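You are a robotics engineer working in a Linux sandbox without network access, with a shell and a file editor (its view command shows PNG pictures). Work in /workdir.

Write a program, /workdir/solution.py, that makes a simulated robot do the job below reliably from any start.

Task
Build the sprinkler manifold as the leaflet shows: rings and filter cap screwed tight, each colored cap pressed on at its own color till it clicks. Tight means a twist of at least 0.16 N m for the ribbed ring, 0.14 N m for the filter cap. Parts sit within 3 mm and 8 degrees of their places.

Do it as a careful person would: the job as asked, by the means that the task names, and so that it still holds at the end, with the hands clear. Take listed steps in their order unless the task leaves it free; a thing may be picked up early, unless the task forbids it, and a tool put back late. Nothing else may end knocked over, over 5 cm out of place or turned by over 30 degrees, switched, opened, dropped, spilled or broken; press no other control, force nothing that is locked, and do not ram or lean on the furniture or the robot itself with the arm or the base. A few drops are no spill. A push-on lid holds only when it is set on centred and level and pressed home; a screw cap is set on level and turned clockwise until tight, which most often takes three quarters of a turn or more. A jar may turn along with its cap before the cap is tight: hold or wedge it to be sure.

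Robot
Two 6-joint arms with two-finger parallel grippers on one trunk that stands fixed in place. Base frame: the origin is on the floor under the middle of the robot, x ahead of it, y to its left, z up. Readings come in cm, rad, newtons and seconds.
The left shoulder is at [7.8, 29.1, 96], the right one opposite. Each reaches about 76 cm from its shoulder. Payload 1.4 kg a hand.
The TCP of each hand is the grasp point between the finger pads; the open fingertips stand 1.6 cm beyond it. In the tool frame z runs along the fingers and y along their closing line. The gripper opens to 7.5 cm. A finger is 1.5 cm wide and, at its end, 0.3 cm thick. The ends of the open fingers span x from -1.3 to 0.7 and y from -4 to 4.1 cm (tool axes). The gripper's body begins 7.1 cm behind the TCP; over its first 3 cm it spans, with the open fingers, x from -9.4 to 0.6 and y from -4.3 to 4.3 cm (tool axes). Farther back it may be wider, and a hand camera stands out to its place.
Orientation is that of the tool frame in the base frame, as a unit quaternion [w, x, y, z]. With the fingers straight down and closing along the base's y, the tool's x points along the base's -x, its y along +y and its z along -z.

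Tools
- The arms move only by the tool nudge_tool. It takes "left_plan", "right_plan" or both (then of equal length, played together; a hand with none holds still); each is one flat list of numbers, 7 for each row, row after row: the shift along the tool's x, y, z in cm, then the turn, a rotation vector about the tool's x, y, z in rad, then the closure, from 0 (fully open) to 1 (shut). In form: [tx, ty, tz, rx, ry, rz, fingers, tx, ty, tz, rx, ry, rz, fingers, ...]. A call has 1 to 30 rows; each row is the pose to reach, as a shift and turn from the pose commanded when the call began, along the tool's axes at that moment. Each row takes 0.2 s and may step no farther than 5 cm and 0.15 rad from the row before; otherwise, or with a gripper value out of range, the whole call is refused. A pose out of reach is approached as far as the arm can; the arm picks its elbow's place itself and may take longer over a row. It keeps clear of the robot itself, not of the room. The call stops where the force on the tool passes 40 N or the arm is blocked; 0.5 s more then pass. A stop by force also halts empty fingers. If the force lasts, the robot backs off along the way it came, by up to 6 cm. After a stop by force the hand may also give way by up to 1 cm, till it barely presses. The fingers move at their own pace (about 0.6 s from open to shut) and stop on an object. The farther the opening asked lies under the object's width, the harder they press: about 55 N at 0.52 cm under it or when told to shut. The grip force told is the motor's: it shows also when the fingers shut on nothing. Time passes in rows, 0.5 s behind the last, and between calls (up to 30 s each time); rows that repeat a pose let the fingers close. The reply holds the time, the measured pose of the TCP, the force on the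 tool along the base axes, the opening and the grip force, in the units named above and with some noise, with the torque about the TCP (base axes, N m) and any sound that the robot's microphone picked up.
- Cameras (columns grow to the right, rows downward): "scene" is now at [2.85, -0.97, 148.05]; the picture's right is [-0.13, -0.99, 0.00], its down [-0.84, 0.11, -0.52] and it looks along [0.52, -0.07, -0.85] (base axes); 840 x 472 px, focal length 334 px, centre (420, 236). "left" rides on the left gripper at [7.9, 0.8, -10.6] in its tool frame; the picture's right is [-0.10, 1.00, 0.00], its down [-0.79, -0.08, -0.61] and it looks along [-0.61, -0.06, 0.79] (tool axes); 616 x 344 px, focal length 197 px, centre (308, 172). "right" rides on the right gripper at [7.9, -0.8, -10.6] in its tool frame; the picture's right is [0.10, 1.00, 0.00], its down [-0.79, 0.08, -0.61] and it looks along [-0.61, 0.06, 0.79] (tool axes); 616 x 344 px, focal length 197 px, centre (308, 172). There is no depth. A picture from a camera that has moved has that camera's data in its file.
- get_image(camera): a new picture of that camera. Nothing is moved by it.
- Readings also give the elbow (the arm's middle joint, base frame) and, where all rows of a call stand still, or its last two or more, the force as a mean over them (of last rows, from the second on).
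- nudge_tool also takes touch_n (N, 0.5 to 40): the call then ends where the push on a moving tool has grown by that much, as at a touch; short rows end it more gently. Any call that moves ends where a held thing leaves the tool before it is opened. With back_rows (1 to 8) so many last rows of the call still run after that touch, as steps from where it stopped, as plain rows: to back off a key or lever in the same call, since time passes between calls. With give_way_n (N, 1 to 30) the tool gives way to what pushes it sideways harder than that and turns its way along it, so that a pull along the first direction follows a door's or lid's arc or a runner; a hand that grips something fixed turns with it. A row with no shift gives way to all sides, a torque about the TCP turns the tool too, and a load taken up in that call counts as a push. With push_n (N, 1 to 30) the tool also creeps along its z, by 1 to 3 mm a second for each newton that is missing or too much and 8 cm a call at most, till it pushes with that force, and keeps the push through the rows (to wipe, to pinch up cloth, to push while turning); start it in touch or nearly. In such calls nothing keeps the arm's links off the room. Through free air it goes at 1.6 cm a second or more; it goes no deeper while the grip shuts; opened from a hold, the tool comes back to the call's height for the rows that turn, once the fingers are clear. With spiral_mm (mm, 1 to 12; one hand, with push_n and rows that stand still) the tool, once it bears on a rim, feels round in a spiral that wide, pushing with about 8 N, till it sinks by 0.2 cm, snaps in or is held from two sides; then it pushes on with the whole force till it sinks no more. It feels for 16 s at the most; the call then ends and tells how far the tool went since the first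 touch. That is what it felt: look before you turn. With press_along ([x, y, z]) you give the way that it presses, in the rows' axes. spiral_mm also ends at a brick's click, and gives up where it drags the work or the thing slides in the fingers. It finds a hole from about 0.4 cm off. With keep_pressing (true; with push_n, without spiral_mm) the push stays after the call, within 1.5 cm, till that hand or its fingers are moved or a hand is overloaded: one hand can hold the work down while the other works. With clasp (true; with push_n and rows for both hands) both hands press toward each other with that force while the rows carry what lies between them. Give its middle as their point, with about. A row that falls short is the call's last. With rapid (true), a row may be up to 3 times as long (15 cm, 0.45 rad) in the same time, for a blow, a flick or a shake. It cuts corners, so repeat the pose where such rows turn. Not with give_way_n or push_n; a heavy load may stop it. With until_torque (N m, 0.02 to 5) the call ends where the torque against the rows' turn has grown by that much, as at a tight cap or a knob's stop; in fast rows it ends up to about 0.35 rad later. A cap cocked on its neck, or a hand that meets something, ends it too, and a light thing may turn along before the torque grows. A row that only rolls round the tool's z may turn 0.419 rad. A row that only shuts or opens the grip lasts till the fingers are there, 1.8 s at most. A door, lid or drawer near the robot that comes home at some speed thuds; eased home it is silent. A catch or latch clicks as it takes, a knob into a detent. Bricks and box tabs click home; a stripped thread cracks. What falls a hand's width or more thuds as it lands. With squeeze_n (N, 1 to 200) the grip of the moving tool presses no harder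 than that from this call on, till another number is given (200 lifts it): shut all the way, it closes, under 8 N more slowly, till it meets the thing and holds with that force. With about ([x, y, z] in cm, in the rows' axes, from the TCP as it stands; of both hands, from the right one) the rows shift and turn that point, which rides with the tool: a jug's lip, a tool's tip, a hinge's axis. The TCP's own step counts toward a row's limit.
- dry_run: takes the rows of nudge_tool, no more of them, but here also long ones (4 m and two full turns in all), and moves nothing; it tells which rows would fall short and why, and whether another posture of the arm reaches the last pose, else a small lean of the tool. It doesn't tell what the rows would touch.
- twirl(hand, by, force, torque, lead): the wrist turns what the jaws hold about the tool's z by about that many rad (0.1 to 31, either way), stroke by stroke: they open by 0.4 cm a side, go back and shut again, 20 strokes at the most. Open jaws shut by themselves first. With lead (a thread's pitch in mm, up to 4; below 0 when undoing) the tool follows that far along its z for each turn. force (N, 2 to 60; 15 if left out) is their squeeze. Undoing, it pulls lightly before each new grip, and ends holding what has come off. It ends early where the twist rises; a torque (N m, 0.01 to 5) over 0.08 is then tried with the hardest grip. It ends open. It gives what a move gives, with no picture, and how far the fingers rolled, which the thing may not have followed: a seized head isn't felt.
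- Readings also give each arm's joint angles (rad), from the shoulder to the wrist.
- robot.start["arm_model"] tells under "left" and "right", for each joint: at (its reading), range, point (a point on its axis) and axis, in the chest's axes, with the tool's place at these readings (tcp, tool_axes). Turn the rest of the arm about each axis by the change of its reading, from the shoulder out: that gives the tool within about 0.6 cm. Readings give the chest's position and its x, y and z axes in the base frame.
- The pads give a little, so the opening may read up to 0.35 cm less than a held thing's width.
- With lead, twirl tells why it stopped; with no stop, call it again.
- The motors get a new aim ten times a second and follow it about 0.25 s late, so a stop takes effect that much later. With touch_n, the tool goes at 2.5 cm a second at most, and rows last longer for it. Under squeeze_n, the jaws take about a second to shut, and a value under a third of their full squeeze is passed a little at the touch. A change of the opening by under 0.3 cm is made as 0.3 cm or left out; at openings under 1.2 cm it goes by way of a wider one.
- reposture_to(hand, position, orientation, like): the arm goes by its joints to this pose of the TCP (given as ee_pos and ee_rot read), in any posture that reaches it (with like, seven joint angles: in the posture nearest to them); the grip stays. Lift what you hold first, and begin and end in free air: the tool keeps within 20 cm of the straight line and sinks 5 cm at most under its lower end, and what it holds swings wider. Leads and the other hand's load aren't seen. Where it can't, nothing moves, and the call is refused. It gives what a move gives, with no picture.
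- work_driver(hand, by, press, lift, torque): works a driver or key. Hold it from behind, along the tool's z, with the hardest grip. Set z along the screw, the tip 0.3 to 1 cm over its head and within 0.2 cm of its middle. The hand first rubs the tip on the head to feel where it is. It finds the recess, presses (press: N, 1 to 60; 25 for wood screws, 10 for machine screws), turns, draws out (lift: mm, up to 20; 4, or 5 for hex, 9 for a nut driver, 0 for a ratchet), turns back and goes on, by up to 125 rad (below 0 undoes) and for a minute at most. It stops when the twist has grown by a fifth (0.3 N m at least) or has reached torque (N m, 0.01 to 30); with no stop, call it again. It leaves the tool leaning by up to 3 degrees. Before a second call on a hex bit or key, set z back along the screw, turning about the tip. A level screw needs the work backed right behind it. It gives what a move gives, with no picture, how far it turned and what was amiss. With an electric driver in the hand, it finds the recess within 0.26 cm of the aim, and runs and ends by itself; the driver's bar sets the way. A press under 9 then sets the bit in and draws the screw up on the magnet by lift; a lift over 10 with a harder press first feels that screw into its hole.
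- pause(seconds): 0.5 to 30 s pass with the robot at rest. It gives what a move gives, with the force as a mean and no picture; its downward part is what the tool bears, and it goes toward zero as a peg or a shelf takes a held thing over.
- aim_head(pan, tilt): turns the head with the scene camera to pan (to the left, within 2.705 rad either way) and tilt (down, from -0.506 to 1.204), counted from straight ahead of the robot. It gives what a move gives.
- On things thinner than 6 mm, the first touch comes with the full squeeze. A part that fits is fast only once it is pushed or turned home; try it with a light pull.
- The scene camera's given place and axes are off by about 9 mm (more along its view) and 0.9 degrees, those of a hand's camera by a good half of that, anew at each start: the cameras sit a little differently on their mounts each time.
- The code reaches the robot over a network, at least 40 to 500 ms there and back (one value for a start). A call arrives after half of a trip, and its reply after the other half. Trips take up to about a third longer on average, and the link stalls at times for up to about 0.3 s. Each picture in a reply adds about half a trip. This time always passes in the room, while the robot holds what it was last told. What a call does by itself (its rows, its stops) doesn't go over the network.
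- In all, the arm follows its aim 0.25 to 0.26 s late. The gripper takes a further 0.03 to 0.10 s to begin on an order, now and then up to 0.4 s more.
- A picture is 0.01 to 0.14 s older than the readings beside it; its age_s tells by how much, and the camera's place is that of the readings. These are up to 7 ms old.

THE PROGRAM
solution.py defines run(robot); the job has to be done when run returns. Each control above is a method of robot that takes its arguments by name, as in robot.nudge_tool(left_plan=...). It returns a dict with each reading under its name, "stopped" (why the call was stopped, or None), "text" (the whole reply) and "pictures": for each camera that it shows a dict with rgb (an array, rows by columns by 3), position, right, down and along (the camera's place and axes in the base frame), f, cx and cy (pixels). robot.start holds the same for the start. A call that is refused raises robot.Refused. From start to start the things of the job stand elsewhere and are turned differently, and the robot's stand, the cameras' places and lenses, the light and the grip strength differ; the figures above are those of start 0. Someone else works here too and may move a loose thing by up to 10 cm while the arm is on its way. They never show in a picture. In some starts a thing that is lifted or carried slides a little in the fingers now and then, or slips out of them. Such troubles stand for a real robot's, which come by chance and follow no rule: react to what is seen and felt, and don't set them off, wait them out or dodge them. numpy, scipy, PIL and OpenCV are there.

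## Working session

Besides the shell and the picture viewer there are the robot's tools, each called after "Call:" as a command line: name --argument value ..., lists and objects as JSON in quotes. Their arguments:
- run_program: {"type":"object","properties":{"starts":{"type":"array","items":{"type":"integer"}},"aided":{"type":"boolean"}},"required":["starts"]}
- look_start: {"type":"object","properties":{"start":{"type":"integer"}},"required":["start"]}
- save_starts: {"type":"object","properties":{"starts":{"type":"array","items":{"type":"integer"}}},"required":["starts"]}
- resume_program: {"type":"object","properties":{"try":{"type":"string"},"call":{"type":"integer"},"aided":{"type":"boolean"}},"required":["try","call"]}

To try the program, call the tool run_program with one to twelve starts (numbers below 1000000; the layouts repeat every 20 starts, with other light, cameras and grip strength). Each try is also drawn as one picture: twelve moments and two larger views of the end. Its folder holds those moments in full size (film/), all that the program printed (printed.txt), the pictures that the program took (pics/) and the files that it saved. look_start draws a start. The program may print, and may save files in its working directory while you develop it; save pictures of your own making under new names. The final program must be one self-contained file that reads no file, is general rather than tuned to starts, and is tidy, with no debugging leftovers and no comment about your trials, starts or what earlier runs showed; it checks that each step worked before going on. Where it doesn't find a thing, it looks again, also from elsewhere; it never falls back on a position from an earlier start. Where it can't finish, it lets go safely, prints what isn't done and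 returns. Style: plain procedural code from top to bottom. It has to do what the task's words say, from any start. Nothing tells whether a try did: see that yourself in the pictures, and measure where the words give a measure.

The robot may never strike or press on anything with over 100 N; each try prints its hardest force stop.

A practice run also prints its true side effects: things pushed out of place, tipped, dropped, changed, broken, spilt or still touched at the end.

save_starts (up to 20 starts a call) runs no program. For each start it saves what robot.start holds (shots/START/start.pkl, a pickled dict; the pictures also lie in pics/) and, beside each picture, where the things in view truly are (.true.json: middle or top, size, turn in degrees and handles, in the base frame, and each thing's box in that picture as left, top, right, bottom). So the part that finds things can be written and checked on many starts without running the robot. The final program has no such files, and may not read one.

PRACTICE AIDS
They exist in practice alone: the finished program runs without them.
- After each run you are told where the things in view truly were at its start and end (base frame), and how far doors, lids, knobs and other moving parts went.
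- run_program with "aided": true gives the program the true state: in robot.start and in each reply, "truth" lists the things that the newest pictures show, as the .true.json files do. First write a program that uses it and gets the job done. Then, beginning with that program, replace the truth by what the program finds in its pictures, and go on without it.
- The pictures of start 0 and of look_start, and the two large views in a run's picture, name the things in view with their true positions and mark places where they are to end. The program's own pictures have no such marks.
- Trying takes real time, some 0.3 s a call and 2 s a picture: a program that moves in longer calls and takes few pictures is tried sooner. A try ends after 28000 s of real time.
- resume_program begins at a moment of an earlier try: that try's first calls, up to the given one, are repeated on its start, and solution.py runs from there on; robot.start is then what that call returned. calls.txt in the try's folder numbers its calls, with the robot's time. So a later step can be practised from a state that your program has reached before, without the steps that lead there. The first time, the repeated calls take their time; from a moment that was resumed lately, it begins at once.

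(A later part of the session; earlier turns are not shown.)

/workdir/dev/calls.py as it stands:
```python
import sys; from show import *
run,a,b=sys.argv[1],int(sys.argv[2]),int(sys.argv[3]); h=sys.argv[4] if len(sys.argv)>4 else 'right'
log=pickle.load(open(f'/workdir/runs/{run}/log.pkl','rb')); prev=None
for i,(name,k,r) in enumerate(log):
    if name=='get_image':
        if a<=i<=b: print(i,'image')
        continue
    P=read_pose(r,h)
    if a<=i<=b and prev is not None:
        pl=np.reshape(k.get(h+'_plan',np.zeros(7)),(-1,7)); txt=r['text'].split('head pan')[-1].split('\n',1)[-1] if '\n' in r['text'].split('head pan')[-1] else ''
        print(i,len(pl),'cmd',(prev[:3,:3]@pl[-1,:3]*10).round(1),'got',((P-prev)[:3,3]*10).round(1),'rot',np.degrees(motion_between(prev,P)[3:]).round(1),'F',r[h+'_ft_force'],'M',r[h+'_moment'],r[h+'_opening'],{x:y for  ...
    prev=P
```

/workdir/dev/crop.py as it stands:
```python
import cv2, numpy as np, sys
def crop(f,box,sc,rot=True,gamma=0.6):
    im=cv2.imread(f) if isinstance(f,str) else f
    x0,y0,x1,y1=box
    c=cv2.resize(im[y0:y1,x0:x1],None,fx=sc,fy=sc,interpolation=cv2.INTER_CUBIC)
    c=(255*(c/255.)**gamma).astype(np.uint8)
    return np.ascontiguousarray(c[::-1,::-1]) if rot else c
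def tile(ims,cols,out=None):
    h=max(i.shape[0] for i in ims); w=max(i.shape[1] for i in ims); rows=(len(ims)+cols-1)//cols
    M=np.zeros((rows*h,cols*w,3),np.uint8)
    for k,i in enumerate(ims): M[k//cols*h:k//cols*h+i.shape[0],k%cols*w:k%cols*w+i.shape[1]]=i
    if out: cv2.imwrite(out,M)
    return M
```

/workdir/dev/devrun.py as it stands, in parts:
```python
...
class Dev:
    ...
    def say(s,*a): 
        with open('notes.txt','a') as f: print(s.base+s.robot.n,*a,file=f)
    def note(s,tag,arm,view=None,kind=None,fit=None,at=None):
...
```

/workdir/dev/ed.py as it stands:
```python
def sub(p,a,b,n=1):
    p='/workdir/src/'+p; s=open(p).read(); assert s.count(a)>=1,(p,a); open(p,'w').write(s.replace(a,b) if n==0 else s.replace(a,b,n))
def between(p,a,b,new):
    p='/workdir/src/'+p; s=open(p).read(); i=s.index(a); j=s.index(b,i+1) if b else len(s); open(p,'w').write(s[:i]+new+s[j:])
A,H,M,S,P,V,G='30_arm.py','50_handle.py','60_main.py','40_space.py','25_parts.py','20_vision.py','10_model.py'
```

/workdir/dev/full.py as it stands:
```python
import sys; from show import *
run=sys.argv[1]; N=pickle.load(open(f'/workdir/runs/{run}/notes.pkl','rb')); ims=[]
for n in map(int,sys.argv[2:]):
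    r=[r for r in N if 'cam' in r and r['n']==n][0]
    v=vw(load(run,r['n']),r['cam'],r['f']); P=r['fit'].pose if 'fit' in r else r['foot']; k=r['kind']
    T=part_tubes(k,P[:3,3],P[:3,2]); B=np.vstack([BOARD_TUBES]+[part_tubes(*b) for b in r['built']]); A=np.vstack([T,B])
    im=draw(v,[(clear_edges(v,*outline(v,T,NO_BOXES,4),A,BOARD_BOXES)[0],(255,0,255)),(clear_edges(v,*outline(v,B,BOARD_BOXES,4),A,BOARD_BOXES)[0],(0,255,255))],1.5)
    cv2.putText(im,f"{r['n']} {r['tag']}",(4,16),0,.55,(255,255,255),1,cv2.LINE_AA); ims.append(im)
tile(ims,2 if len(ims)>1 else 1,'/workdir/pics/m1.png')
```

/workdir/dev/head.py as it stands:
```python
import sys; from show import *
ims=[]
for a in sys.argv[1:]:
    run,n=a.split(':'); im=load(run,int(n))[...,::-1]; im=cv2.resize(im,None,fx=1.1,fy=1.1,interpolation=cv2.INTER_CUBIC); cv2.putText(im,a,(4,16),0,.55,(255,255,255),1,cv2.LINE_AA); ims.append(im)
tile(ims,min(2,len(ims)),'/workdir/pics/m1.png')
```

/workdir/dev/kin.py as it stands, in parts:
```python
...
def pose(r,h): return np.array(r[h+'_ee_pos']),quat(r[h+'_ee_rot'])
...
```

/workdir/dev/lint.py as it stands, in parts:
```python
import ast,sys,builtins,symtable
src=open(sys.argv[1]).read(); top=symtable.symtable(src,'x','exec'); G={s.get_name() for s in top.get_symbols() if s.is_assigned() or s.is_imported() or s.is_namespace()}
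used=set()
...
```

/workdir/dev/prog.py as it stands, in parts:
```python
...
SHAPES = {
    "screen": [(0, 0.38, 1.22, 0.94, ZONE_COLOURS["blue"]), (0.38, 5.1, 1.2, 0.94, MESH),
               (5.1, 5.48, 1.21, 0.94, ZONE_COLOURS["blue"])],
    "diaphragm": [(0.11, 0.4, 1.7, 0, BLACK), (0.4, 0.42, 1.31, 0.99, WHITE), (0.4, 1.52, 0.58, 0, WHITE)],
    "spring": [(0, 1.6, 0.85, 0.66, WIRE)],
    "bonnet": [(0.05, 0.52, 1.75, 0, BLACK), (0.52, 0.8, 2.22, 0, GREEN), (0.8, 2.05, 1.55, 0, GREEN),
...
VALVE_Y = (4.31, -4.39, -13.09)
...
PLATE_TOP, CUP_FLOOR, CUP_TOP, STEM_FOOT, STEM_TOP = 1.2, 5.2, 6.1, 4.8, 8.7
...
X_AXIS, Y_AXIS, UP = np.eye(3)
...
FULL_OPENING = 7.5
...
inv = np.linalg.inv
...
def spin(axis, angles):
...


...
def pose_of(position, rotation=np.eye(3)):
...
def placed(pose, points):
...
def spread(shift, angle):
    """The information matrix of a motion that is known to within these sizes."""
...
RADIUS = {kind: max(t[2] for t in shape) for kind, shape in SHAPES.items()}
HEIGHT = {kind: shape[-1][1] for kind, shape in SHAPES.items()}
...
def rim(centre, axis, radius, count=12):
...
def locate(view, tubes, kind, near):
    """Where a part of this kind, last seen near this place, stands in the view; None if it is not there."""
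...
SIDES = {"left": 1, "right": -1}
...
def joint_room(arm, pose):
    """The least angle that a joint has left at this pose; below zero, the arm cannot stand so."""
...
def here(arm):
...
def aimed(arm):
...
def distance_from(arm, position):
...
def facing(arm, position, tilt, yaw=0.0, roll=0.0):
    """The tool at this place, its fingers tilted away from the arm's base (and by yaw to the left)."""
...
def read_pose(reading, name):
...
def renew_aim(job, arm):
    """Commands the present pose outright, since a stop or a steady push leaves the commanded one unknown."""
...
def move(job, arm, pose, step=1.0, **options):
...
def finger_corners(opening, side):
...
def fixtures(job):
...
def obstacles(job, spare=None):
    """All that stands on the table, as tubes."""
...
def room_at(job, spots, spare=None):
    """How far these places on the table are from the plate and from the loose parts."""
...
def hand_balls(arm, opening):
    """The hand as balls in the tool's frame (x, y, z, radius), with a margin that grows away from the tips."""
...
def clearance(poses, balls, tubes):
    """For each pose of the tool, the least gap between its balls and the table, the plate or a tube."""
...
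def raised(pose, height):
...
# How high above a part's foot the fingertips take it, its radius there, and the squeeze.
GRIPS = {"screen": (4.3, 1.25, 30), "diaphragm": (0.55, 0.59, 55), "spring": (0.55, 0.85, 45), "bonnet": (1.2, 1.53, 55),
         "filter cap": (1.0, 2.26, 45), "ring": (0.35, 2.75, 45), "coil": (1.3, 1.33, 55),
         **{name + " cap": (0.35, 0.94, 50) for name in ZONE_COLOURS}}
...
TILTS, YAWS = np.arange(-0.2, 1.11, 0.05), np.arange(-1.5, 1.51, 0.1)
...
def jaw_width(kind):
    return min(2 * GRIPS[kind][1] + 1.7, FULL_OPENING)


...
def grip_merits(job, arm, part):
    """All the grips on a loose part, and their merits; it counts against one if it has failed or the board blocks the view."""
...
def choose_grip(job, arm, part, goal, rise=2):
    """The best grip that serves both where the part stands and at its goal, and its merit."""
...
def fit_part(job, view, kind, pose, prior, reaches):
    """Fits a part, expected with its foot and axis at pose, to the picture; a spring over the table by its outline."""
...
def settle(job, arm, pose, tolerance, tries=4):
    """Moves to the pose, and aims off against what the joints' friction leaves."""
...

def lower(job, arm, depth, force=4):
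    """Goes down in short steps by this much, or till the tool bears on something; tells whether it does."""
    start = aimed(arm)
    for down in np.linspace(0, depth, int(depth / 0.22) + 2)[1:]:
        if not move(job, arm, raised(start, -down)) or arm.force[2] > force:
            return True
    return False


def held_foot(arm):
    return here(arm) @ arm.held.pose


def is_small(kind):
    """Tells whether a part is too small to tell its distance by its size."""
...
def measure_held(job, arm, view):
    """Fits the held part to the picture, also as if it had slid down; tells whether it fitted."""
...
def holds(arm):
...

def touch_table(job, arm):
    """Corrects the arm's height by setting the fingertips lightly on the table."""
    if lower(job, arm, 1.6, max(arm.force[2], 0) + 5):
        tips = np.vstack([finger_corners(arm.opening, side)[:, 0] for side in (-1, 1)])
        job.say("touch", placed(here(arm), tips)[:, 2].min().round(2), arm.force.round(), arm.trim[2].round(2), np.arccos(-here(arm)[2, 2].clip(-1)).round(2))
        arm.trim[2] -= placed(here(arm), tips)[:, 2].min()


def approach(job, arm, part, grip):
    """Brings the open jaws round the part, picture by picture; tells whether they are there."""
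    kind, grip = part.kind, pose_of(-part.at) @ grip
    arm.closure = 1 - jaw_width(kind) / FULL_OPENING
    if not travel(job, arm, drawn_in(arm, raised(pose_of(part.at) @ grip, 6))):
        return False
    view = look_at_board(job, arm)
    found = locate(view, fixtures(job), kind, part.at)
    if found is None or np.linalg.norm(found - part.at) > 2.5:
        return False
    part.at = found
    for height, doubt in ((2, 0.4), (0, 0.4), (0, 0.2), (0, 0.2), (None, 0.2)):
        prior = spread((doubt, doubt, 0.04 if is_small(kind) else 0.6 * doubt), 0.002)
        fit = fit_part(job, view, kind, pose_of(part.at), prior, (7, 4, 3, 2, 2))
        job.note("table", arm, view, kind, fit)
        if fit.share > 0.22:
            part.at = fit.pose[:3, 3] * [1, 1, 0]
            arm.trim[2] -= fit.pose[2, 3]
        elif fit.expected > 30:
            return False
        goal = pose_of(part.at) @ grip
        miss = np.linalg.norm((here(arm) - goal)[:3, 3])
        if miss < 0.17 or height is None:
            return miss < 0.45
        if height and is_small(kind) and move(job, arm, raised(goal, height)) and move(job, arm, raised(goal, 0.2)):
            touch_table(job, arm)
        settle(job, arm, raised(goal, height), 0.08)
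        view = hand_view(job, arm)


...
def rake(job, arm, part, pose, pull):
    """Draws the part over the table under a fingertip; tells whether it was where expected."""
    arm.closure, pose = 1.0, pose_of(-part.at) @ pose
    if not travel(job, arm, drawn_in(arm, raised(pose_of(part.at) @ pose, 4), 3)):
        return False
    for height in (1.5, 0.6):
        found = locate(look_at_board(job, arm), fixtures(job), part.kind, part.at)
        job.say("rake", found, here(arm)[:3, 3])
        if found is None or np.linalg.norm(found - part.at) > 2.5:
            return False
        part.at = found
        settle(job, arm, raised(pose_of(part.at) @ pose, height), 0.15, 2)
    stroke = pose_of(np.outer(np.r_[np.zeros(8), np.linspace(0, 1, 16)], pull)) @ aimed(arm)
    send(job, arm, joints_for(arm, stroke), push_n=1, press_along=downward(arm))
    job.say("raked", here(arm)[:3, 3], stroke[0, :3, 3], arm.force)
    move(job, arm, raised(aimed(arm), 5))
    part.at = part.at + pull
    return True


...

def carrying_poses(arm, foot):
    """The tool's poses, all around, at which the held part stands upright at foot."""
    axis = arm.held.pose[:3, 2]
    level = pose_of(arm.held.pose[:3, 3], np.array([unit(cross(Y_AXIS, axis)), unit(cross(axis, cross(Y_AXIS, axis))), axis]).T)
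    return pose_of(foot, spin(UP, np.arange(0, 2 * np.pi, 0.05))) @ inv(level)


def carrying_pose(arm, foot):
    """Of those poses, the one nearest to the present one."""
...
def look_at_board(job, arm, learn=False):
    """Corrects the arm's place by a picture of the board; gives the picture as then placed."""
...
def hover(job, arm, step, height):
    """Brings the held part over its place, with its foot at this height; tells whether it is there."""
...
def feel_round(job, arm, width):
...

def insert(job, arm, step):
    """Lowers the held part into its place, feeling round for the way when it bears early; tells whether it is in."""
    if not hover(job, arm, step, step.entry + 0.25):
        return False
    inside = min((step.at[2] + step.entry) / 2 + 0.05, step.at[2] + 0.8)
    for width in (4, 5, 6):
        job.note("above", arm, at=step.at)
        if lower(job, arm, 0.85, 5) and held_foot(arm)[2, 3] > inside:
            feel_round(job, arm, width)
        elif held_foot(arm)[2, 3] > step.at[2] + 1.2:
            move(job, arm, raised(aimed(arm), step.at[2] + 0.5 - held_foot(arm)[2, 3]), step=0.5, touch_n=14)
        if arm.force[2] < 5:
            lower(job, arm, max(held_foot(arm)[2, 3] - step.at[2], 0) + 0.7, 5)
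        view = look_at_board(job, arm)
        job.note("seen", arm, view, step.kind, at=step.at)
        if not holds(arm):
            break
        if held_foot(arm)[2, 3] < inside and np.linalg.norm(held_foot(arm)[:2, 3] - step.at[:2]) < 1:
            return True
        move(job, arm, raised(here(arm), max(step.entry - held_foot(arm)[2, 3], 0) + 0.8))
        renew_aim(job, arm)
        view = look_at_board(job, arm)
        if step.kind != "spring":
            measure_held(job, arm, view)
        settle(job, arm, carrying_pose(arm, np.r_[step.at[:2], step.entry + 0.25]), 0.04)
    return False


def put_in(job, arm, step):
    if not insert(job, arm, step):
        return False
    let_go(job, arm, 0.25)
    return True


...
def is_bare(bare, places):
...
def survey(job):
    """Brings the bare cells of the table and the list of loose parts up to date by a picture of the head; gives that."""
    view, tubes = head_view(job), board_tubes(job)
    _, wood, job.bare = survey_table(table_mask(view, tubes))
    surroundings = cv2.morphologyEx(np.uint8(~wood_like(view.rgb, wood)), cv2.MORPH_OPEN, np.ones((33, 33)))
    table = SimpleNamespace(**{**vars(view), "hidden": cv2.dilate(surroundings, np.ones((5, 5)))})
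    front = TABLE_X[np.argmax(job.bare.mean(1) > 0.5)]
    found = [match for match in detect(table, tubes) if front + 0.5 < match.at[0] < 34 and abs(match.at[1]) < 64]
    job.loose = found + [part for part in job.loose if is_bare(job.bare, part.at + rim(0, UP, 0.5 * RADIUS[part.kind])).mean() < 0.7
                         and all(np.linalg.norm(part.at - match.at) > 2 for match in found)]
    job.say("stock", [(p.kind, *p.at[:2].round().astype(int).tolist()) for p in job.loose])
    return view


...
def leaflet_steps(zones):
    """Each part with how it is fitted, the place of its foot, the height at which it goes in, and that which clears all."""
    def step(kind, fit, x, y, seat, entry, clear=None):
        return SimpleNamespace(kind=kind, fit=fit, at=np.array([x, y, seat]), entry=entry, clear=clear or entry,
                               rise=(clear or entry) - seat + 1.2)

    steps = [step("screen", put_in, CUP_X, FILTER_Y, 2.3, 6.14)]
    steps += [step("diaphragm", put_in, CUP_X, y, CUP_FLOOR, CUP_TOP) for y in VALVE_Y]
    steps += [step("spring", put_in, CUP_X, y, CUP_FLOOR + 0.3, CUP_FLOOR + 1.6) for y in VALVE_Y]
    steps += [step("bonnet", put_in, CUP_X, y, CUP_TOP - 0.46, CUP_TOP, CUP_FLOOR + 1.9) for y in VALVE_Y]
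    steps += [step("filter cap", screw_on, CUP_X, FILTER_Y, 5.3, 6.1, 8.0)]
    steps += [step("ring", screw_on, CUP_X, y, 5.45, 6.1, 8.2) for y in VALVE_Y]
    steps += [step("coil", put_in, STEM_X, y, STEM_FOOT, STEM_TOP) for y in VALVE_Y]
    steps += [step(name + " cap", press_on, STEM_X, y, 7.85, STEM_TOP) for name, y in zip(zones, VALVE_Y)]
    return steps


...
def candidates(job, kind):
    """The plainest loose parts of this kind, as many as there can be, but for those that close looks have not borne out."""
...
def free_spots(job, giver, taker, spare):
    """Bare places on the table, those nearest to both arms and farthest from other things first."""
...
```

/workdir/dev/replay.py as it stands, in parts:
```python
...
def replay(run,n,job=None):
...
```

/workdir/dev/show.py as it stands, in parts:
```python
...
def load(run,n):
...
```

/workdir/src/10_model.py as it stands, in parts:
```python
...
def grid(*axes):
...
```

View /workdir/pics/m1.png

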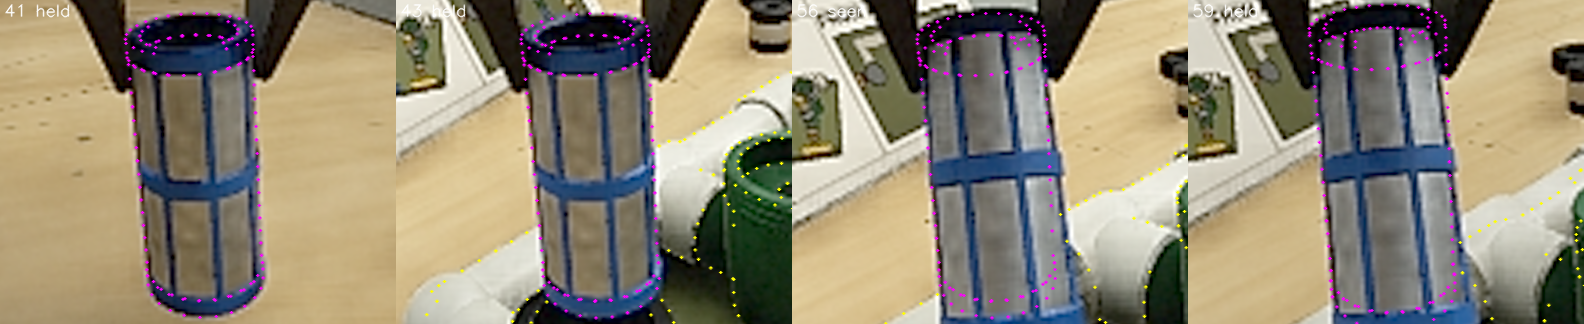

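```bash
cd /workdir/dev; cat > tr.py <<'EOF'
import sys,pickle,numpy as np
run,name,a,b=sys.argv[1],sys.argv[2],int(sys.argv[3]),int(sys.argv[4])
log=pickle.load(open(f'/workdir/runs/{run}/log.pkl','rb')); last=None
for i in range(a,b+1):
    T=log[i][2].get('truth'); T=T['things'] if isinstance(T,dict) else T
    s=[(t['centre'],t['foot_top_z'][0],t['tilt']) for t in T or [] if name in t['name'].split()]
    if s!=last: print(i,*s)
    last=s
EOF
python3 tr.py 028_start8 screen 43 57; python3 tr.py 028_start18 screen 43 55;  python3 calls.py 028_start8 48 57 left 200 | cut -c1-420; grep -h "screen" ../runs/028_start8/notes.txt | grep "held\|placed" | cut -c1-130 | tail -7
```

```text
43 ([49.0, -6.3, 84.1], 81.3, 0)
44 ([49.0, -6.1, 83.0], 80.2, 1)
48 ([49.1, -6.2, 83.2], 80.4, 1)
49 ([49.0, -6.1, 83.0], 80.2, 1)
50 ([49.1, -6.1, 83.0], 80.2, 1)
53 ([49.3, -6.2, 83.0], 80.1, 5)
43 ([53.9, -6.3, 84.1], 81.3, 1)
44 ([53.9, -6.3, 83.2], 80.4, 1)
45 ([53.9, -6.3, 83.0], 80.2, 1)
47 ([54.1, -6.3, 83.1], 80.3, 1)
50 ([54.1, -6.2, 83.0], 80.2, 1)
52 ([54.2, -6.3, 83.0], 80.2, 1)
53 ([54.3, -6.4, 83.0], 80.2, 0)
54 ([54.4, -6.4, 83.0], 80.2, 0)
55 ([55.9, -7.6, 82.8], 79.6, 24)
48 3 cmd [0.5 0.1 0.9] got [0.7 0.1 2.2] rot [-0.1 -0.1 -0.1] F [2.2, -2.3, 0.3] M [-0.01, -0.01, -0.02] 2.4  
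49 3 cmd [ 0.  -0.  -2.1] got [-0.4  0.4 -2.7] rot [0. 0. 0.] F [1.8, -1.7, -0.4] M [-0.01, 0.01, 0.02] 2.4  
50 3 cmd [ 0.  -0.  -2.1] got [ 0.2 -0.2 -0.4] rot [0. 0. 0.] F [0.6, -0.5, 2.5] M [0.0, 0.06, -0.01] 2.4  
51 3 cmd [ 0.  -0.  -2.1] got [ 0.  -0.1 -0.6] rot [0. 0. 0.] F [1.1, -1.3, 4.0] M [0.04, 0.1, -0.01] 2.4  
52 3 cmd [ 0.  -0.  -2.1] got [ 0.   0.  -0.5] rot [-0. -0. -0.] F [1.2, -2.0, 7.9] M [0.07, 0.15, 0.0] 2.4  
53 3 cmd [0. 0. 0.] got [-1.   0.1 -0.3] rot [-2.1 -2.5  0.8] F [-1.7, 1.7, 6.7] M [0.04, 0.0, -0.08] 2.4 {'push_n': 6, 'spiral_mm': 4, 'press_along': [0.49986297244362465, 0.009929300554282922, 0.8660475840104445]} 
54 1 cmd [0. 0. 0.] got [ 0.6 -0.5  1.4] rot [-0.2 -0.3 -0. ] F [-3.0, 2.9, 2.1] M [-0.02, -0.01, -0.01] 2.4 {'hand': 'left', 'position': [48.56999999999999, -6.859999999999992, 86.87999999999998], 'like': [0.724, 0.808, 0.0, 1.218, 0.487, 1.613, 0.033], 'orientation': [0.29489592010706206, 0.3158885110299377, 0.8966835265628296, -0.09596612993314561]} 
55 3 cmd [ 0.1 -0.  -2.1] got [ 0.2  0.4 -0.4] rot [-0.1 -0.1 -0.1] F [-1.6, 1.0, 3.7] M [0.07, 0.04, -0.02] 2.4  
56 3 cmd [ 0.1 -0.1 -2.1] got [ 0.  -0.1 -0.4] rot [0.1 0.1 0.1] F [-3.3, 3.4, 4.5] M [0.06, 0.04, 0.05] 2.4  
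57 image
206 held screen [ 2.13 13.11  6.95] d [-0.08  0.08  0.04] [ 0.7  0.9 -0. ] 205 0.8 T [49.4, -6.2] 6.8 3
218 held screen [ 1.87 13.22  6.66] d [-0.03  0.03 -0.01] [ 0.7  0.7 -0. ] 192 0.78 T [49.2, -6.0] 6.5 4
233 held screen [ 3.1  12.85  6.74] d [-0.07  0.06 -0.  ] [ 1.9  2.3 -0.1] 188 0.8 T [50.5, -6.4] 6.7 2
237 held screen [-8.23 24.51  2.25] d [-0.21  0.15  0.18] [-1.1 -1.4  0. ] 177 0.77 T [39.6, 4.9] 2.0 0
254 held screen [-7.44 24.    2.17] d [-0.09 -0.07  0.27] [ 0.1 -0.3 -0. ] 225 0.85 T [40.3, 4.6] 1.9 0
256 held screen [ 1.89 13.27  7.13] d [ 0.07  0.04 -0.18] [-1.1  1.  -0. ] 208 0.84 T [49.3, -6.0] 7.2 1
275 placed screen [ 1.56 13.3   2.3 ] d [-0.04 -0.01 -0.  ] [0. 0. 0.] 144 0.91 T [49.0, -6.0] 2.2 0
```

```bash
cd /workdir/dev; cat > lag.py <<'EOF'
from show import *
free=[];ends=[]
for f in sorted(glob.glob('/workdir/runs/02[78]_*/log.pkl')):
    log=pickle.load(open(f,'rb')); prev={}; seq=[]
    def flush(i):
        if len(seq)>=2:
            a=np.array(seq); lag=np.cumsum(a[:,1]-a[:,0]); rest=np.r_[np.cumsum(a[::-1,1])[::-1][1:],0]
            for k in range(len(a)):
                if a[k+1:,1].min(initial=0)<-0.17: free.append((lag[k],a[k,2],f.split('/')[-2],i-len(a)+k))
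            ends.append((lag[-1],a[-1,2]))
        seq.clear()
    for i,(name,k,r) in enumerate(log):
        if name=='get_image': flush(i); continue
        P={h:read_pose(r,h) for h in SIDES}; h=[h for h in SIDES if h+'_plan' in k]
        ok=False
        if h and len(k)==1:
            h=h[0]; pl=np.reshape(k[h+'_plan'],(-1,7)); c=prev[h][:3,:3]@pl[-1,:3]
            ok=len(pl)==3 and -0.225<c[2]<-0.18 and np.hypot(*c[:2])<.03
            if ok: seq.append((c[2],(P[h]-prev[h])[2,3],r.get(h+'_mean force',r[h+'_ft_force'])[2]))
        if not ok: flush(i)
        prev=P
a=np.array([x[:2] for x in free]); print(len(a),np.percentile(a[:,0],[50,90,99,100]),np.percentile(a[:,1],[50,90,99,100]))
for x in sorted(free,key=lambda x:-x[0])[:10]: print(round(x[0],2),*x[1:])
e=np.array(ends); e=e[e[:,1]>3]; print('lag at end',np.percentile(e[:,0],[1,10,50,90,99]),'N/cm',np.percentile(e[:,1]/e[:,0].clip(.05),[1,10,50,90]))
EOF
python3 lag.py
```

```text
548 [0.09 0.19 0.32 0.43] [0.77 1.32 2.7  4.63]
0.43 3.29 027_start8 98
0.36 4.63 027_start1 270
0.35 1.99 028_start19 140
0.33 4.12 027_start8 258
0.33 0.79 027_start5 241
0.33 0.98 028_start19 73
0.32 2.44 027_start8 97
0.31 2.7 028_start19 139
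0.31 4.09 028_start19 138
0.3 1.03 027_start1 338
lag at end [0.04 0.15 0.31 0.47 0.6 ] N/cm [ 9.43 13.92 20.52 37.11]
```

```bash
cd /workdir/dev; awk '/checkpoint 3/,/checkpoint 4/' ../runs/028_start15/notes.txt | cut -c1-200 | head -8; awk '/checkpoint 3/,0' ../runs/028_start16/notes.txt | cut -c1-300 | head -20
```

```text
126 == checkpoint 3 t 238.6
126 stage diaphragm [-8. 35.  0.] 2.671375015261867
127 take diaphragm left [14.5  42.25  0.  ] 0.3
129 table diaphragm [13.76 42.97  0.67] d [-0.4   0.24  0.67] [ 0. -0.  0.] 300 1.0 T [56.9, 12.9] 0.0 0
132 table diaphragm [13.71 43.13 -0.04] d [-0.05  0.15 -0.04] [ 0. -0.  0.] 316 0.97 T [56.9, 12.9] 0.0 0
135 table diaphragm [13.7  43.15 -0.1 ] d [-0.01  0.02 -0.1 ] [ 0. -0. -0.] 314 0.98 T [56.9, 12.9] 0.0 0
136 !! False stopped in row 1 (left hand): the force on the tool passed its limit at 40 N (the readings are from after the stop); the commanded pose is now the measured one 'stopped in row 1 (left han
138 recover 1.59 None
201 == checkpoint 3 t 399.7
201 plan rake 1.1867607353437273 right [18.09 23.78  0.  ] [-5.46 -2.49  0.  ]
203 rake [17.9  23.89  0.  ] [15.07 22.41  6.5 ]
205 rake [17.9  23.89  0.  ] [17.75 23.87  4.14]
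208 renew True [0.15 0.06 0.34]
208 raked [14.25 22.32  2.17] [17.83 23.86  3.11] [-4.3 -3.1  4. ]
212 stock [('red cap', -20, -12), ('yellow cap', -21, -6), ('blue cap', -19, -21), ('ring', -2, -25), ('filter cap', 0, 52), ('coil', -17, -28), ('ring', -11, -25), ('coil', 5, -27), ('bonnet', -11, 24), ('coil', -16, -6), ('ring', 16, -20), ('bonnet', 19, 43), ('bonnet', 4, 33), ('diaphragm', 14, 2
212 stage diaphragm [-17.   30.5   0. ] -inf
212 stage diaphragm [-17.   30.5   0. ] -inf
212 stage diaphragm [-17.   30.5   0. ] -inf
212 stage diaphragm [-17.   30.5   0. ] -inf
212 stage diaphragm [-17.   30.5   0. ] -inf
212 stage diaphragm [-17.   30.5   0. ] -inf
212 stage diaphragm [-17.   30.5   0. ] -inf
212 stage diaphragm [-17.   30.5   0. ] -inf
212 stage diaphragm [-17.   30.5   0. ] -inf
213 end 17
```

```bash
cd /workdir/dev; python3 calls.py 028_start15 133 138 left 200 | cut -c1-200; cat > t1.py <<'EOF'
from replay import *
run='028_start16'; job,_=pickle.load(open(f'/workdir/runs/{run}/ck_3.pkl','rb')); job.say=lambda *a:None
part=candidates(job,'diaphragm')[0]; print(part.at, [(p.kind,p.at[:2].round()) for p in job.loose if np.linalg.norm(p.at-part.at)<16], job.walls[0][:2],job.walls[-1][:2])
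for at in ([18.09,23.78,0],[14.3,22.2,0],[14.3,26,0],[11,25,0]):
  part.at=np.array(at,float)
  for arm in job.arms.values():
    poses,m=grip_merits(job,arm,part); k=m.argmax(); print(at,arm.name,distance_from(arm,part.at).round(1),m.max().round(2),grid(TILTS,YAWS)[k],(joint_room(arm,poses)>0).sum())
    for spot in free_spots(job,arm,job.arms['right'],part)[:1]: print('    ',spot,choose_grip(job,arm,part,spot)[1])
EOF
python3 t1.py | cut -c1-200; python3 head.py 028_start16:212
```

```text
133 5 cmd [ -0.9   1.4 -20.9] got [ -1.6   1.7 -19.9] rot [ 0.   0.1 -0. ] F [0.9, -0.4, -0.3] M [-0.02, 0.03, 0.02] 2.89  
134 3 cmd [ 0.7 -0.1 -0.4] got [ 1.3  0.6 -0.6] rot [-0.  -0.1  0. ] F [-2.8, 0.3, 0.9] M [0.03, -0.02, 0.07] 2.89  
135 image
136 5 cmd [-0.  0.  0.] got [ 1.9 -1.3  3.2] rot [ 0.  -0.4  0. ] F [-5.0, 0.9, 0.7] M [0.02, -0.02, 0.02] 0.0 {'squeeze_n': 55} stops so far: 1, the hardest at 40 N
stopped in row 1 (left hand): the force on the tool passed its limit at 40 N (the readings are from after the stop)
137 5 cmd [ 0. -0.  0.] got [ 0.2 -0.4  0.2] rot [-0.1  0.  -0.1] F [1.2, -0.2, -0.1] M [0.05, 0.01, 0.0] 1.59  stops so far: 1, the hardest at 40 N
138 6 cmd [-0.   0.  30.2] got [-0.6  0.7 27.6] rot [0.2 0.3 0.1] F [2.7, -0.8, -1.2] M [-0.03, -0.03, 0.0] 1.59  stops so far: 1, the hardest at 40 N
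[18.09 23.78  0.  ] [('diaphragm', array([18., 24.]))] [np.float64(22.900000000000006), np.float64(-19.0)] [np.float64(27.099999999999994), np.float64(23.0)]
[18.09, 23.78, 0] left 71.1 -inf [-0.2 -1.5] 5
     [-17.   30.5   0. ] -inf
[18.09, 23.78, 0] right 69.5 -inf [-0.2 -1.5] 30
     [-17. -37.   0.] -inf
[14.3, 22.2, 0] left 68.5 0.43 [0.9 0.1] 44
     [-17.   30.5   0. ] 1.3783822192530955
[14.3, 22.2, 0] right 65.4 0.96 [ 0.9 -0.4] 100
     [-17. -37.   0.] 2.0116077358520186
[14.3, 26, 0] left 66.7 0.94 [0.9 0.2] 71
     [-17.   30.5   0. ] 1.8874237803907117
[14.3, 26, 0] right 67.0 0.91 [ 0.9 -0.2] 69
     [-17. -37.   0.] 1.9580093063097637
[11, 25, 0] left 64.2 1.1 [0.8 0. ] 125
     [-17.   30.5   0. ] 2.1509554137366407
[11, 25, 0] right 63.6 1.1 [0.8 0. ] 137
     [-17. -37.   0.] 2.224415489382202
```

View /workdir/pics/m1.png

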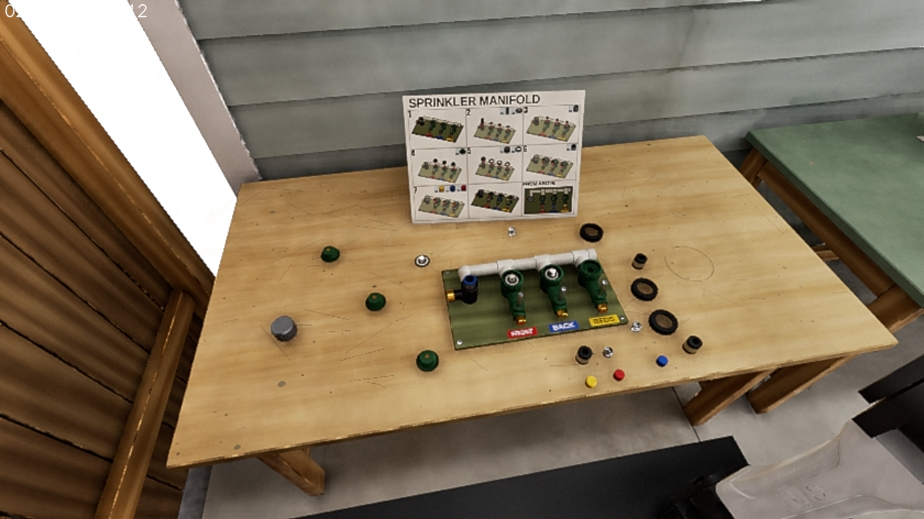

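```bash
cd /workdir/dev; python3 tr.py 028_start15 diaphragm 129 139 | cut -c1-200; awk '/checkpoint 3/,/checkpoint 4/' ../runs/028_start15/notes.txt | cut -c1-150 | sed -n 10,18p; python3 shownotes.py 028_start15 "126<r['n']<156 and r['tag'] in ('table','held')"; grep -h "table" ../runs/028_*/notes.txt | awk '{print $3}' | sort | uniq -c
```

```text
129 ([44.0, -25.0, 80.0], 79.2, 0) ([44.0, -33.8, 80.0], 79.2, 0) ([56.9, 12.9, 74.8], 74.0, 0)
136 ([44.0, -25.0, 80.0], 79.2, 0) ([44.0, -33.8, 80.0], 79.2, 0) ([57.0, 12.9, 74.8], 74.0, 0)
141 stock [('red cap', -6, -23), ('blue cap', -11, -22), ('filter cap', 26, 39), ('bonnet', -9, 45), ('bonnet', 9, 34), ('diaphragm', 15, 42), ('yello
141 stage diaphragm [-8. 35.  0.] 2.6234585020338184
141 take diaphragm left [14.52 42.07  0.  ] 0.35
143 table diaphragm [14.26 42.2   0.34] d [-0.24  0.15  0.34] [-0. -0. -0.] 298 1.0 T [57.0, 12.9] 0.0 0
148 table diaphragm [14.22 42.29 -0.07] d [-0.04  0.09 -0.07] [0. 0. 0.] 323 0.97 T [57.0, 12.9] 0.0 0
150 table diaphragm [14.17 42.26 -0.15] d [-0.05 -0.03 -0.15] [-0.  0.  0.] 306 0.95 T [57.0, 12.9] 0.0 0
152 table diaphragm [14.15 42.27  0.02] d [-0.01  0.01  0.02] [-0.  0. -0.] 301 0.96 T [57.0, 12.9] 0.0 0
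155 held diaphragm [14.42 41.99  1.35] d [ 0.35 -0.28 -0.35] [-1.2 -1.3 -0. ] 182 0.96 T [56.9, 12.9] 1.6 0
157 held diaphragm [-8.38 35.82  2.42] d [ 0.02 -0.03 -0.03] [-0.6 -0.5 -0. ] 178 0.95 T [34.4, 6.2] 2.3 2
    102 diaphragm
     40 screen
```

View /workdir/pics/m1.png

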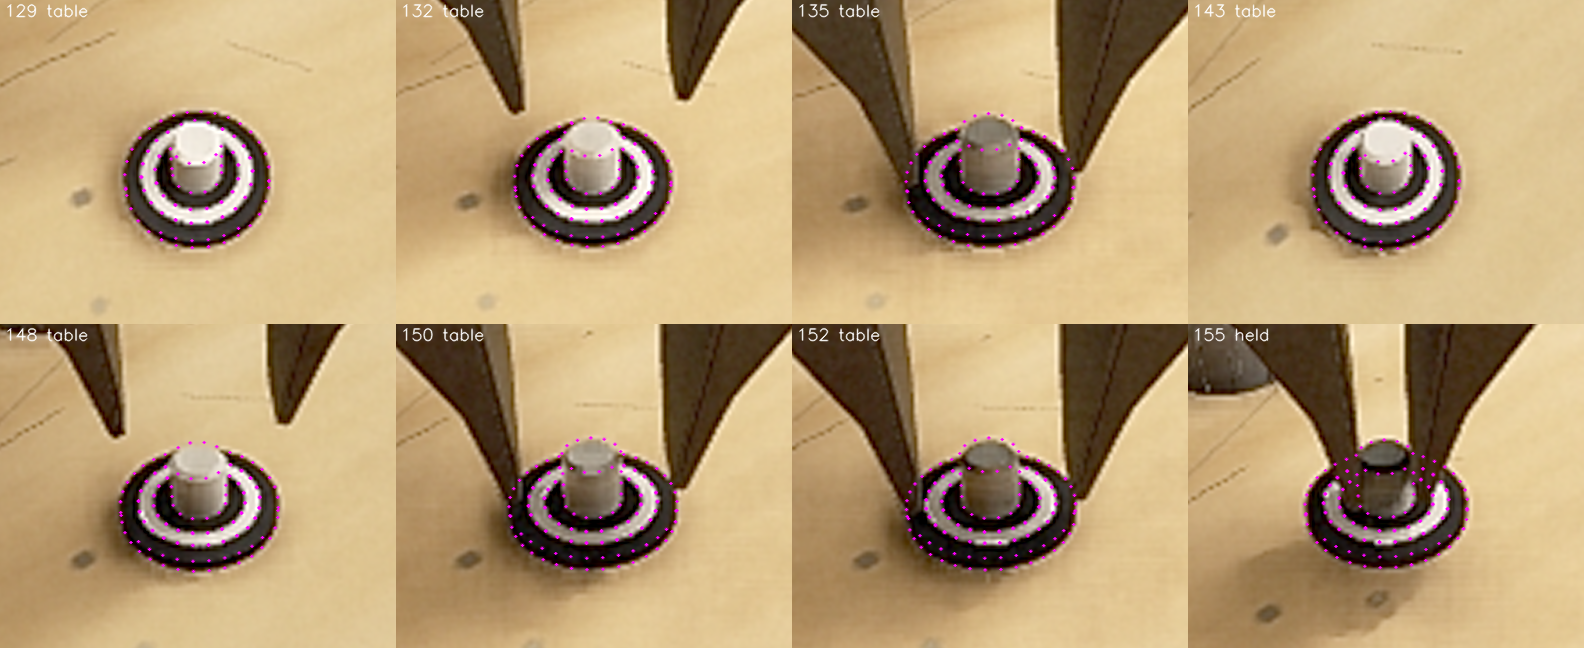

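```bash
cd /workdir/dev; cat > e2.py <<'EOF'
from ed import *
sub(H,'"bonnet": (1.2, 1.53, 55)','"bonnet": (1.15, 1.53, 55)')
sub(H,'return min(2 * GRIPS[kind][1] + 1.7, FULL_OPENING)','return 2 * GRIPS[kind][1] + min(2 * GRIPS[kind][1], 1.7)')
between(H,'def lower','def held_foot','''def lower(job, arm, depth, force=4):
    """Goes down in short steps by this much, or till the tool bears on something; tells whether it does."""
    start, height = aimed(arm), here(arm)[2, 3]
    for down in np.linspace(0, depth, int(depth / 0.22) + 2)[1:]:
        if not move(job, arm, raised(start, -down)) or arm.force[2] > force or here(arm)[2, 3] > height - down + 0.5:
            return True
    return False


''')
between(H,'def touch_table','def approach','''def feel_height(job, arm, kind):
    """Corrects the arm's height by setting the open fingertips lightly on the table, or on the part's brim."""
    floor = max([top for _, top, radius, *_ in SHAPES[kind] if radius > arm.opening / 2 + 0.3], default=0)
    if lower(job, arm, 2, max(arm.force[2], 0) + 4):
        tips = placed(here(arm), np.vstack([finger_corners(arm.opening, side)[:, 0] for side in (-1, 1)]))
        job.say("touch", kind, (tips[:, 2].min() - floor).round(2), arm.force.round(), arm.trim[2].round(2), np.arccos(-here(arm)[2, 2].clip(-1)).round(2))
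        arm.trim[2] += floor - tips[:, 2].min()


''')
sub(H,'''    kind, grip = part.kind, pose_of(-part.at) @ grip
    arm.closure = 1 - jaw_width''','''    kind, grip, slim = part.kind, pose_of(-part.at) @ grip, GRIPS[part.kind][1] < 1
    arm.closure = 1 - jaw_width''')
sub(H,'0.04 if is_small(kind) else 0.6 * doubt','0.02 if slim else 0.4 * doubt')
sub(H,'''        if height and is_small(kind) and move(job, arm, raised(goal, height)) and move(job, arm, raised(goal, 0.2)):
            touch_table(job, arm)''','''        if height and slim:
            settle(job, arm, raised(goal, height), 0.15, 2)
            move(job, arm, raised(aimed(arm), 0.3 - height))
            feel_height(job, arm, kind)''')
sub(H,'    part.at = part.at + pull\n','    part.at = part.at + (here(arm) - stroke[0])[:3, 3] * [1, 1, 0]\n')
between(H,'def insert','def put_in','''def aim_anew(job, arm, step, view, attempt):
    """Measures the held part where it rests on the rim, lifts it, and aims again, a little aside each time."""
    if step.kind != "spring":
        measure_held(job, arm, view)
    foot = held_foot(arm)
    sight, drop = foot[:3, 3] - view.C, step.entry - foot[2, 3]
    if abs(drop) < 0.5:
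        arm.held.pose = inv(here(arm)) @ pose_of(sight * drop / min(sight[2], -0.5 * np.linalg.norm(sight))) @ foot
    job.say("anew", round(drop, 2), held_foot(arm)[:3, 3] - step.at)
    move(job, arm, raised(here(arm), max(drop, 0) + 0.6))
    if not arm.aim_known:
        renew_aim(job, arm)
    aside = 0.1 * np.sqrt(attempt) * spin(UP, 2.4 * attempt) @ X_AXIS
    target = np.r_[step.at[:2], step.entry + HOVER] + aside
    settle(job, arm, carrying_pose(arm, target), 0.04, 1)
    look_at_board(job, arm)
    settle(job, arm, carrying_pose(arm, target), 0.04)


def insert(job, arm, step):
    """Lowers the held part into its place; a short one feels round for the way when it bears early. Tells whether it is in."""
    if not hover(job, arm, step, step.entry + HOVER):
        return False
    inside, short = min((step.at[2] + step.entry) / 2 + 0.05, step.at[2] + 0.8), HEIGHT[step.kind] < 4
    for attempt in range(3 if short else 9):
        job.note("above", arm, at=step.at)
        bears = lower(job, arm, HOVER + 0.8, 5 if short else 3.5) and held_foot(arm)[2, 3] > (inside if short else step.entry - 0.4)
        if bears and short:
            feel_round(job, arm, 4 + attempt)
        if step.at[2] + 1.2 < held_foot(arm)[2, 3] < step.entry - 0.35:
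            move(job, arm, raised(aimed(arm), step.at[2] + 0.5 - held_foot(arm)[2, 3]), step=0.5, touch_n=14)
        if arm.force[2] < 5 and (short or not bears):
            lower(job, arm, max(held_foot(arm)[2, 3] - step.at[2], 0) + 0.7, 5)
        view = look_at_board(job, arm)
        job.note("seen", arm, view, step.kind, at=step.at)
        if not holds(arm):
            break
        if held_foot(arm)[2, 3] < inside and np.linalg.norm(held_foot(arm)[:2, 3] - step.at[:2]) < 1:
            return True
        aim_anew(job, arm, step, view, attempt)
    return False


''')
sub(H,'''def carrying_poses(''','''HOVER = 0.3


def carrying_poses(''')
sub(M,'CUP_FLOOR, CUP_TOP) for y in VALVE_Y]','CUP_FLOOR, CUP_TOP - 0.1) for y in VALVE_Y]')
sub(M,'CUP_FLOOR + 0.3, CUP_FLOOR + 1.6)','CUP_FLOOR + 0.3, CUP_FLOOR + 1.53)')
between(M,'    job.loose = found + [part','    job.say("stock"','''    hidden = [part for part in job.loose if is_bare(job.bare, part.at + rim(0, UP, 0.5 * RADIUS[part.kind])).mean() < 0.7]
    job.loose = found
    job.loose = found + [part for part in hidden if room_at(job, part.at) > RADIUS[part.kind]]
''')
EOF
python3 e2.py; cd ..; python3 build.py exp/full.py; python3 dev/lint.py dev/prog.py | grep -v "unused local"; cd dev; cat > t1.py <<'EOF'
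from replay import *
for n in (269,275,281,283,289):
    job,arm,view=replay('027_start4',n); near=np.array([15.73,21.78,0]); job.walls=[np.array(w) for w in job.walls]
    f=locate(view,fixtures(job),'spring',near); print(n,f)
    if f is not None:
        fit=fit_part(job,view,'spring',pose_of(f),spread((.4,.4,.02),.002),(7,4,3,2,2)); print('   ',fit.pose[:3,3],fit.share,fit.expected)
N=pickle.load(open('/workdir/runs/027_start11/notes.pkl','rb'))
for n in (781,783,753,751):
    r=[r for r in N if r['n']==n and r['tag']=='held'][0]; job,arm,view=replay('027_start11',n); job.built=[SimpleNamespace(kind=k,at=a) for k,a in r['built']]
    arm.held=SimpleNamespace(kind='coil',pose=inv(r['tool'])@r['foot']); job.note=lambda *a:print(a[-1].pose[:3,3],a[-1].share); print(n,r['foot'][:3,3],measure_held(job,arm,view))
job,_=pickle.load(open('/workdir/runs/028_start2/ck_3.pkl','rb'))
for spot in grid([-15, 0, 15], [-44, -22, 0, 22, 44], [0]):
    arm = min(job.arms.values(), key=lambda arm: distance_from(arm, spot))
    poses = facing(arm, np.tile(spot, (len(TILTS), 1)), TILTS) @ pose_of([3, 0, -16])
    good = (joint_room(arm, poses) > 0.1) & (clearance(poses, hand_balls(arm, FULL_OPENING), obstacles(job)) > 2)
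    print(spot[:2],good.sum(),TILTS[good.argmax()].round(2),end=';')
EOF
python3 t1.py
```

```text
unused ['run']
long [988, 1501]
269 [15.27 21.73  0.  ]
    [15.5  21.81  0.  ] 0.6811594202898551 69
275 [15.21 21.8   0.  ]
    [15.46 21.79 -0.  ] 0.6716417910447762 67
281 [15.27 21.74  0.  ]
    [15.48 21.77 -0.  ] 0.7794117647058824 68
283 [14.96 21.71  0.  ]
    [15.49 21.71  0.  ] 0.8 50
289 [15.21 21.8   0.  ]
    [15.43 21.77  0.  ] 0.6376811594202898 69
[  8.96 -30.7    0.45] 0.9311926605504587
781 [  9.19 -30.82   1.93] True
[-4.48 -4.39  8.15] 0.9738219895287958
783 [-4.18 -4.35  9.92] True
[-4.54  4.35 10.11] 0.7268041237113402
753 [-4.45  4.38 10.02] True
[-17.29 -36.14   1.96] 0.8391959798994975
751 [-17.23 -36.22   1.83] True
[-15 -44] 16 -0.0;[-15 -22] 15 -0.1;[-15   0] 16 -0.05;[-15  22] 13 -0.05;[-15  44] 14 -0.1;[  0 -44] 17 0.25;[  0 -22] 19 0.15;[0 0] 18 0.2;[ 0 22] 18 0.15;[ 0 44] 18 0.1;[ 15 -44] 9 0.55;[ 15 -22] 10 0.45;[15  0] 6 0.55;[15 22] 11 0.5;[15 44] 10 0.45;
```

```bash
cd /workdir && ls && wc -l src/*.py exp/full.py && cat exp/full.py
```

```text
build.py
dev
exp
mm.py
pics
runs
shots
solution.py
src
src_old1
src_old2
start0
  146 src/10_model.py
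  210 src/20_vision.py
  128 src/25_parts.py
  249 src/30_arm.py
  106 src/40_space.py
  473 src/50_handle.py
  280 src/60_main.py
   19 exp/full.py
 1611 total
import sys; sys.path.insert(0,'/workdir/dev')
from devrun import Dev
CK=None
def run(robot):
    dev=Dev(robot,globals()); job=dev.start(CK)
    try:
        if not CK:
            job.steps = leaflet_steps(zone_names(survey(job)))
            job.walls = leaflet_wall(job); dev.say([s.kind for s in job.steps[-3:]],np.round(job.walls[0][:2]),np.round(job.walls[-1][:2]))
            for arm in job.arms.values(): learn_arm(job, arm)
            clear_behind(job, job.steps)
        steps=job.steps
        while steps:
            dev.check(20-len(steps))
            if not do_step(job, steps[0]): break
            steps.pop(0)
        v=head_view(job); dev.say('end',len(steps))
        print("Not done: " + ", ".join(step.kind for step in steps) if steps else "The manifold is built.")
    finally: dev.end()
```

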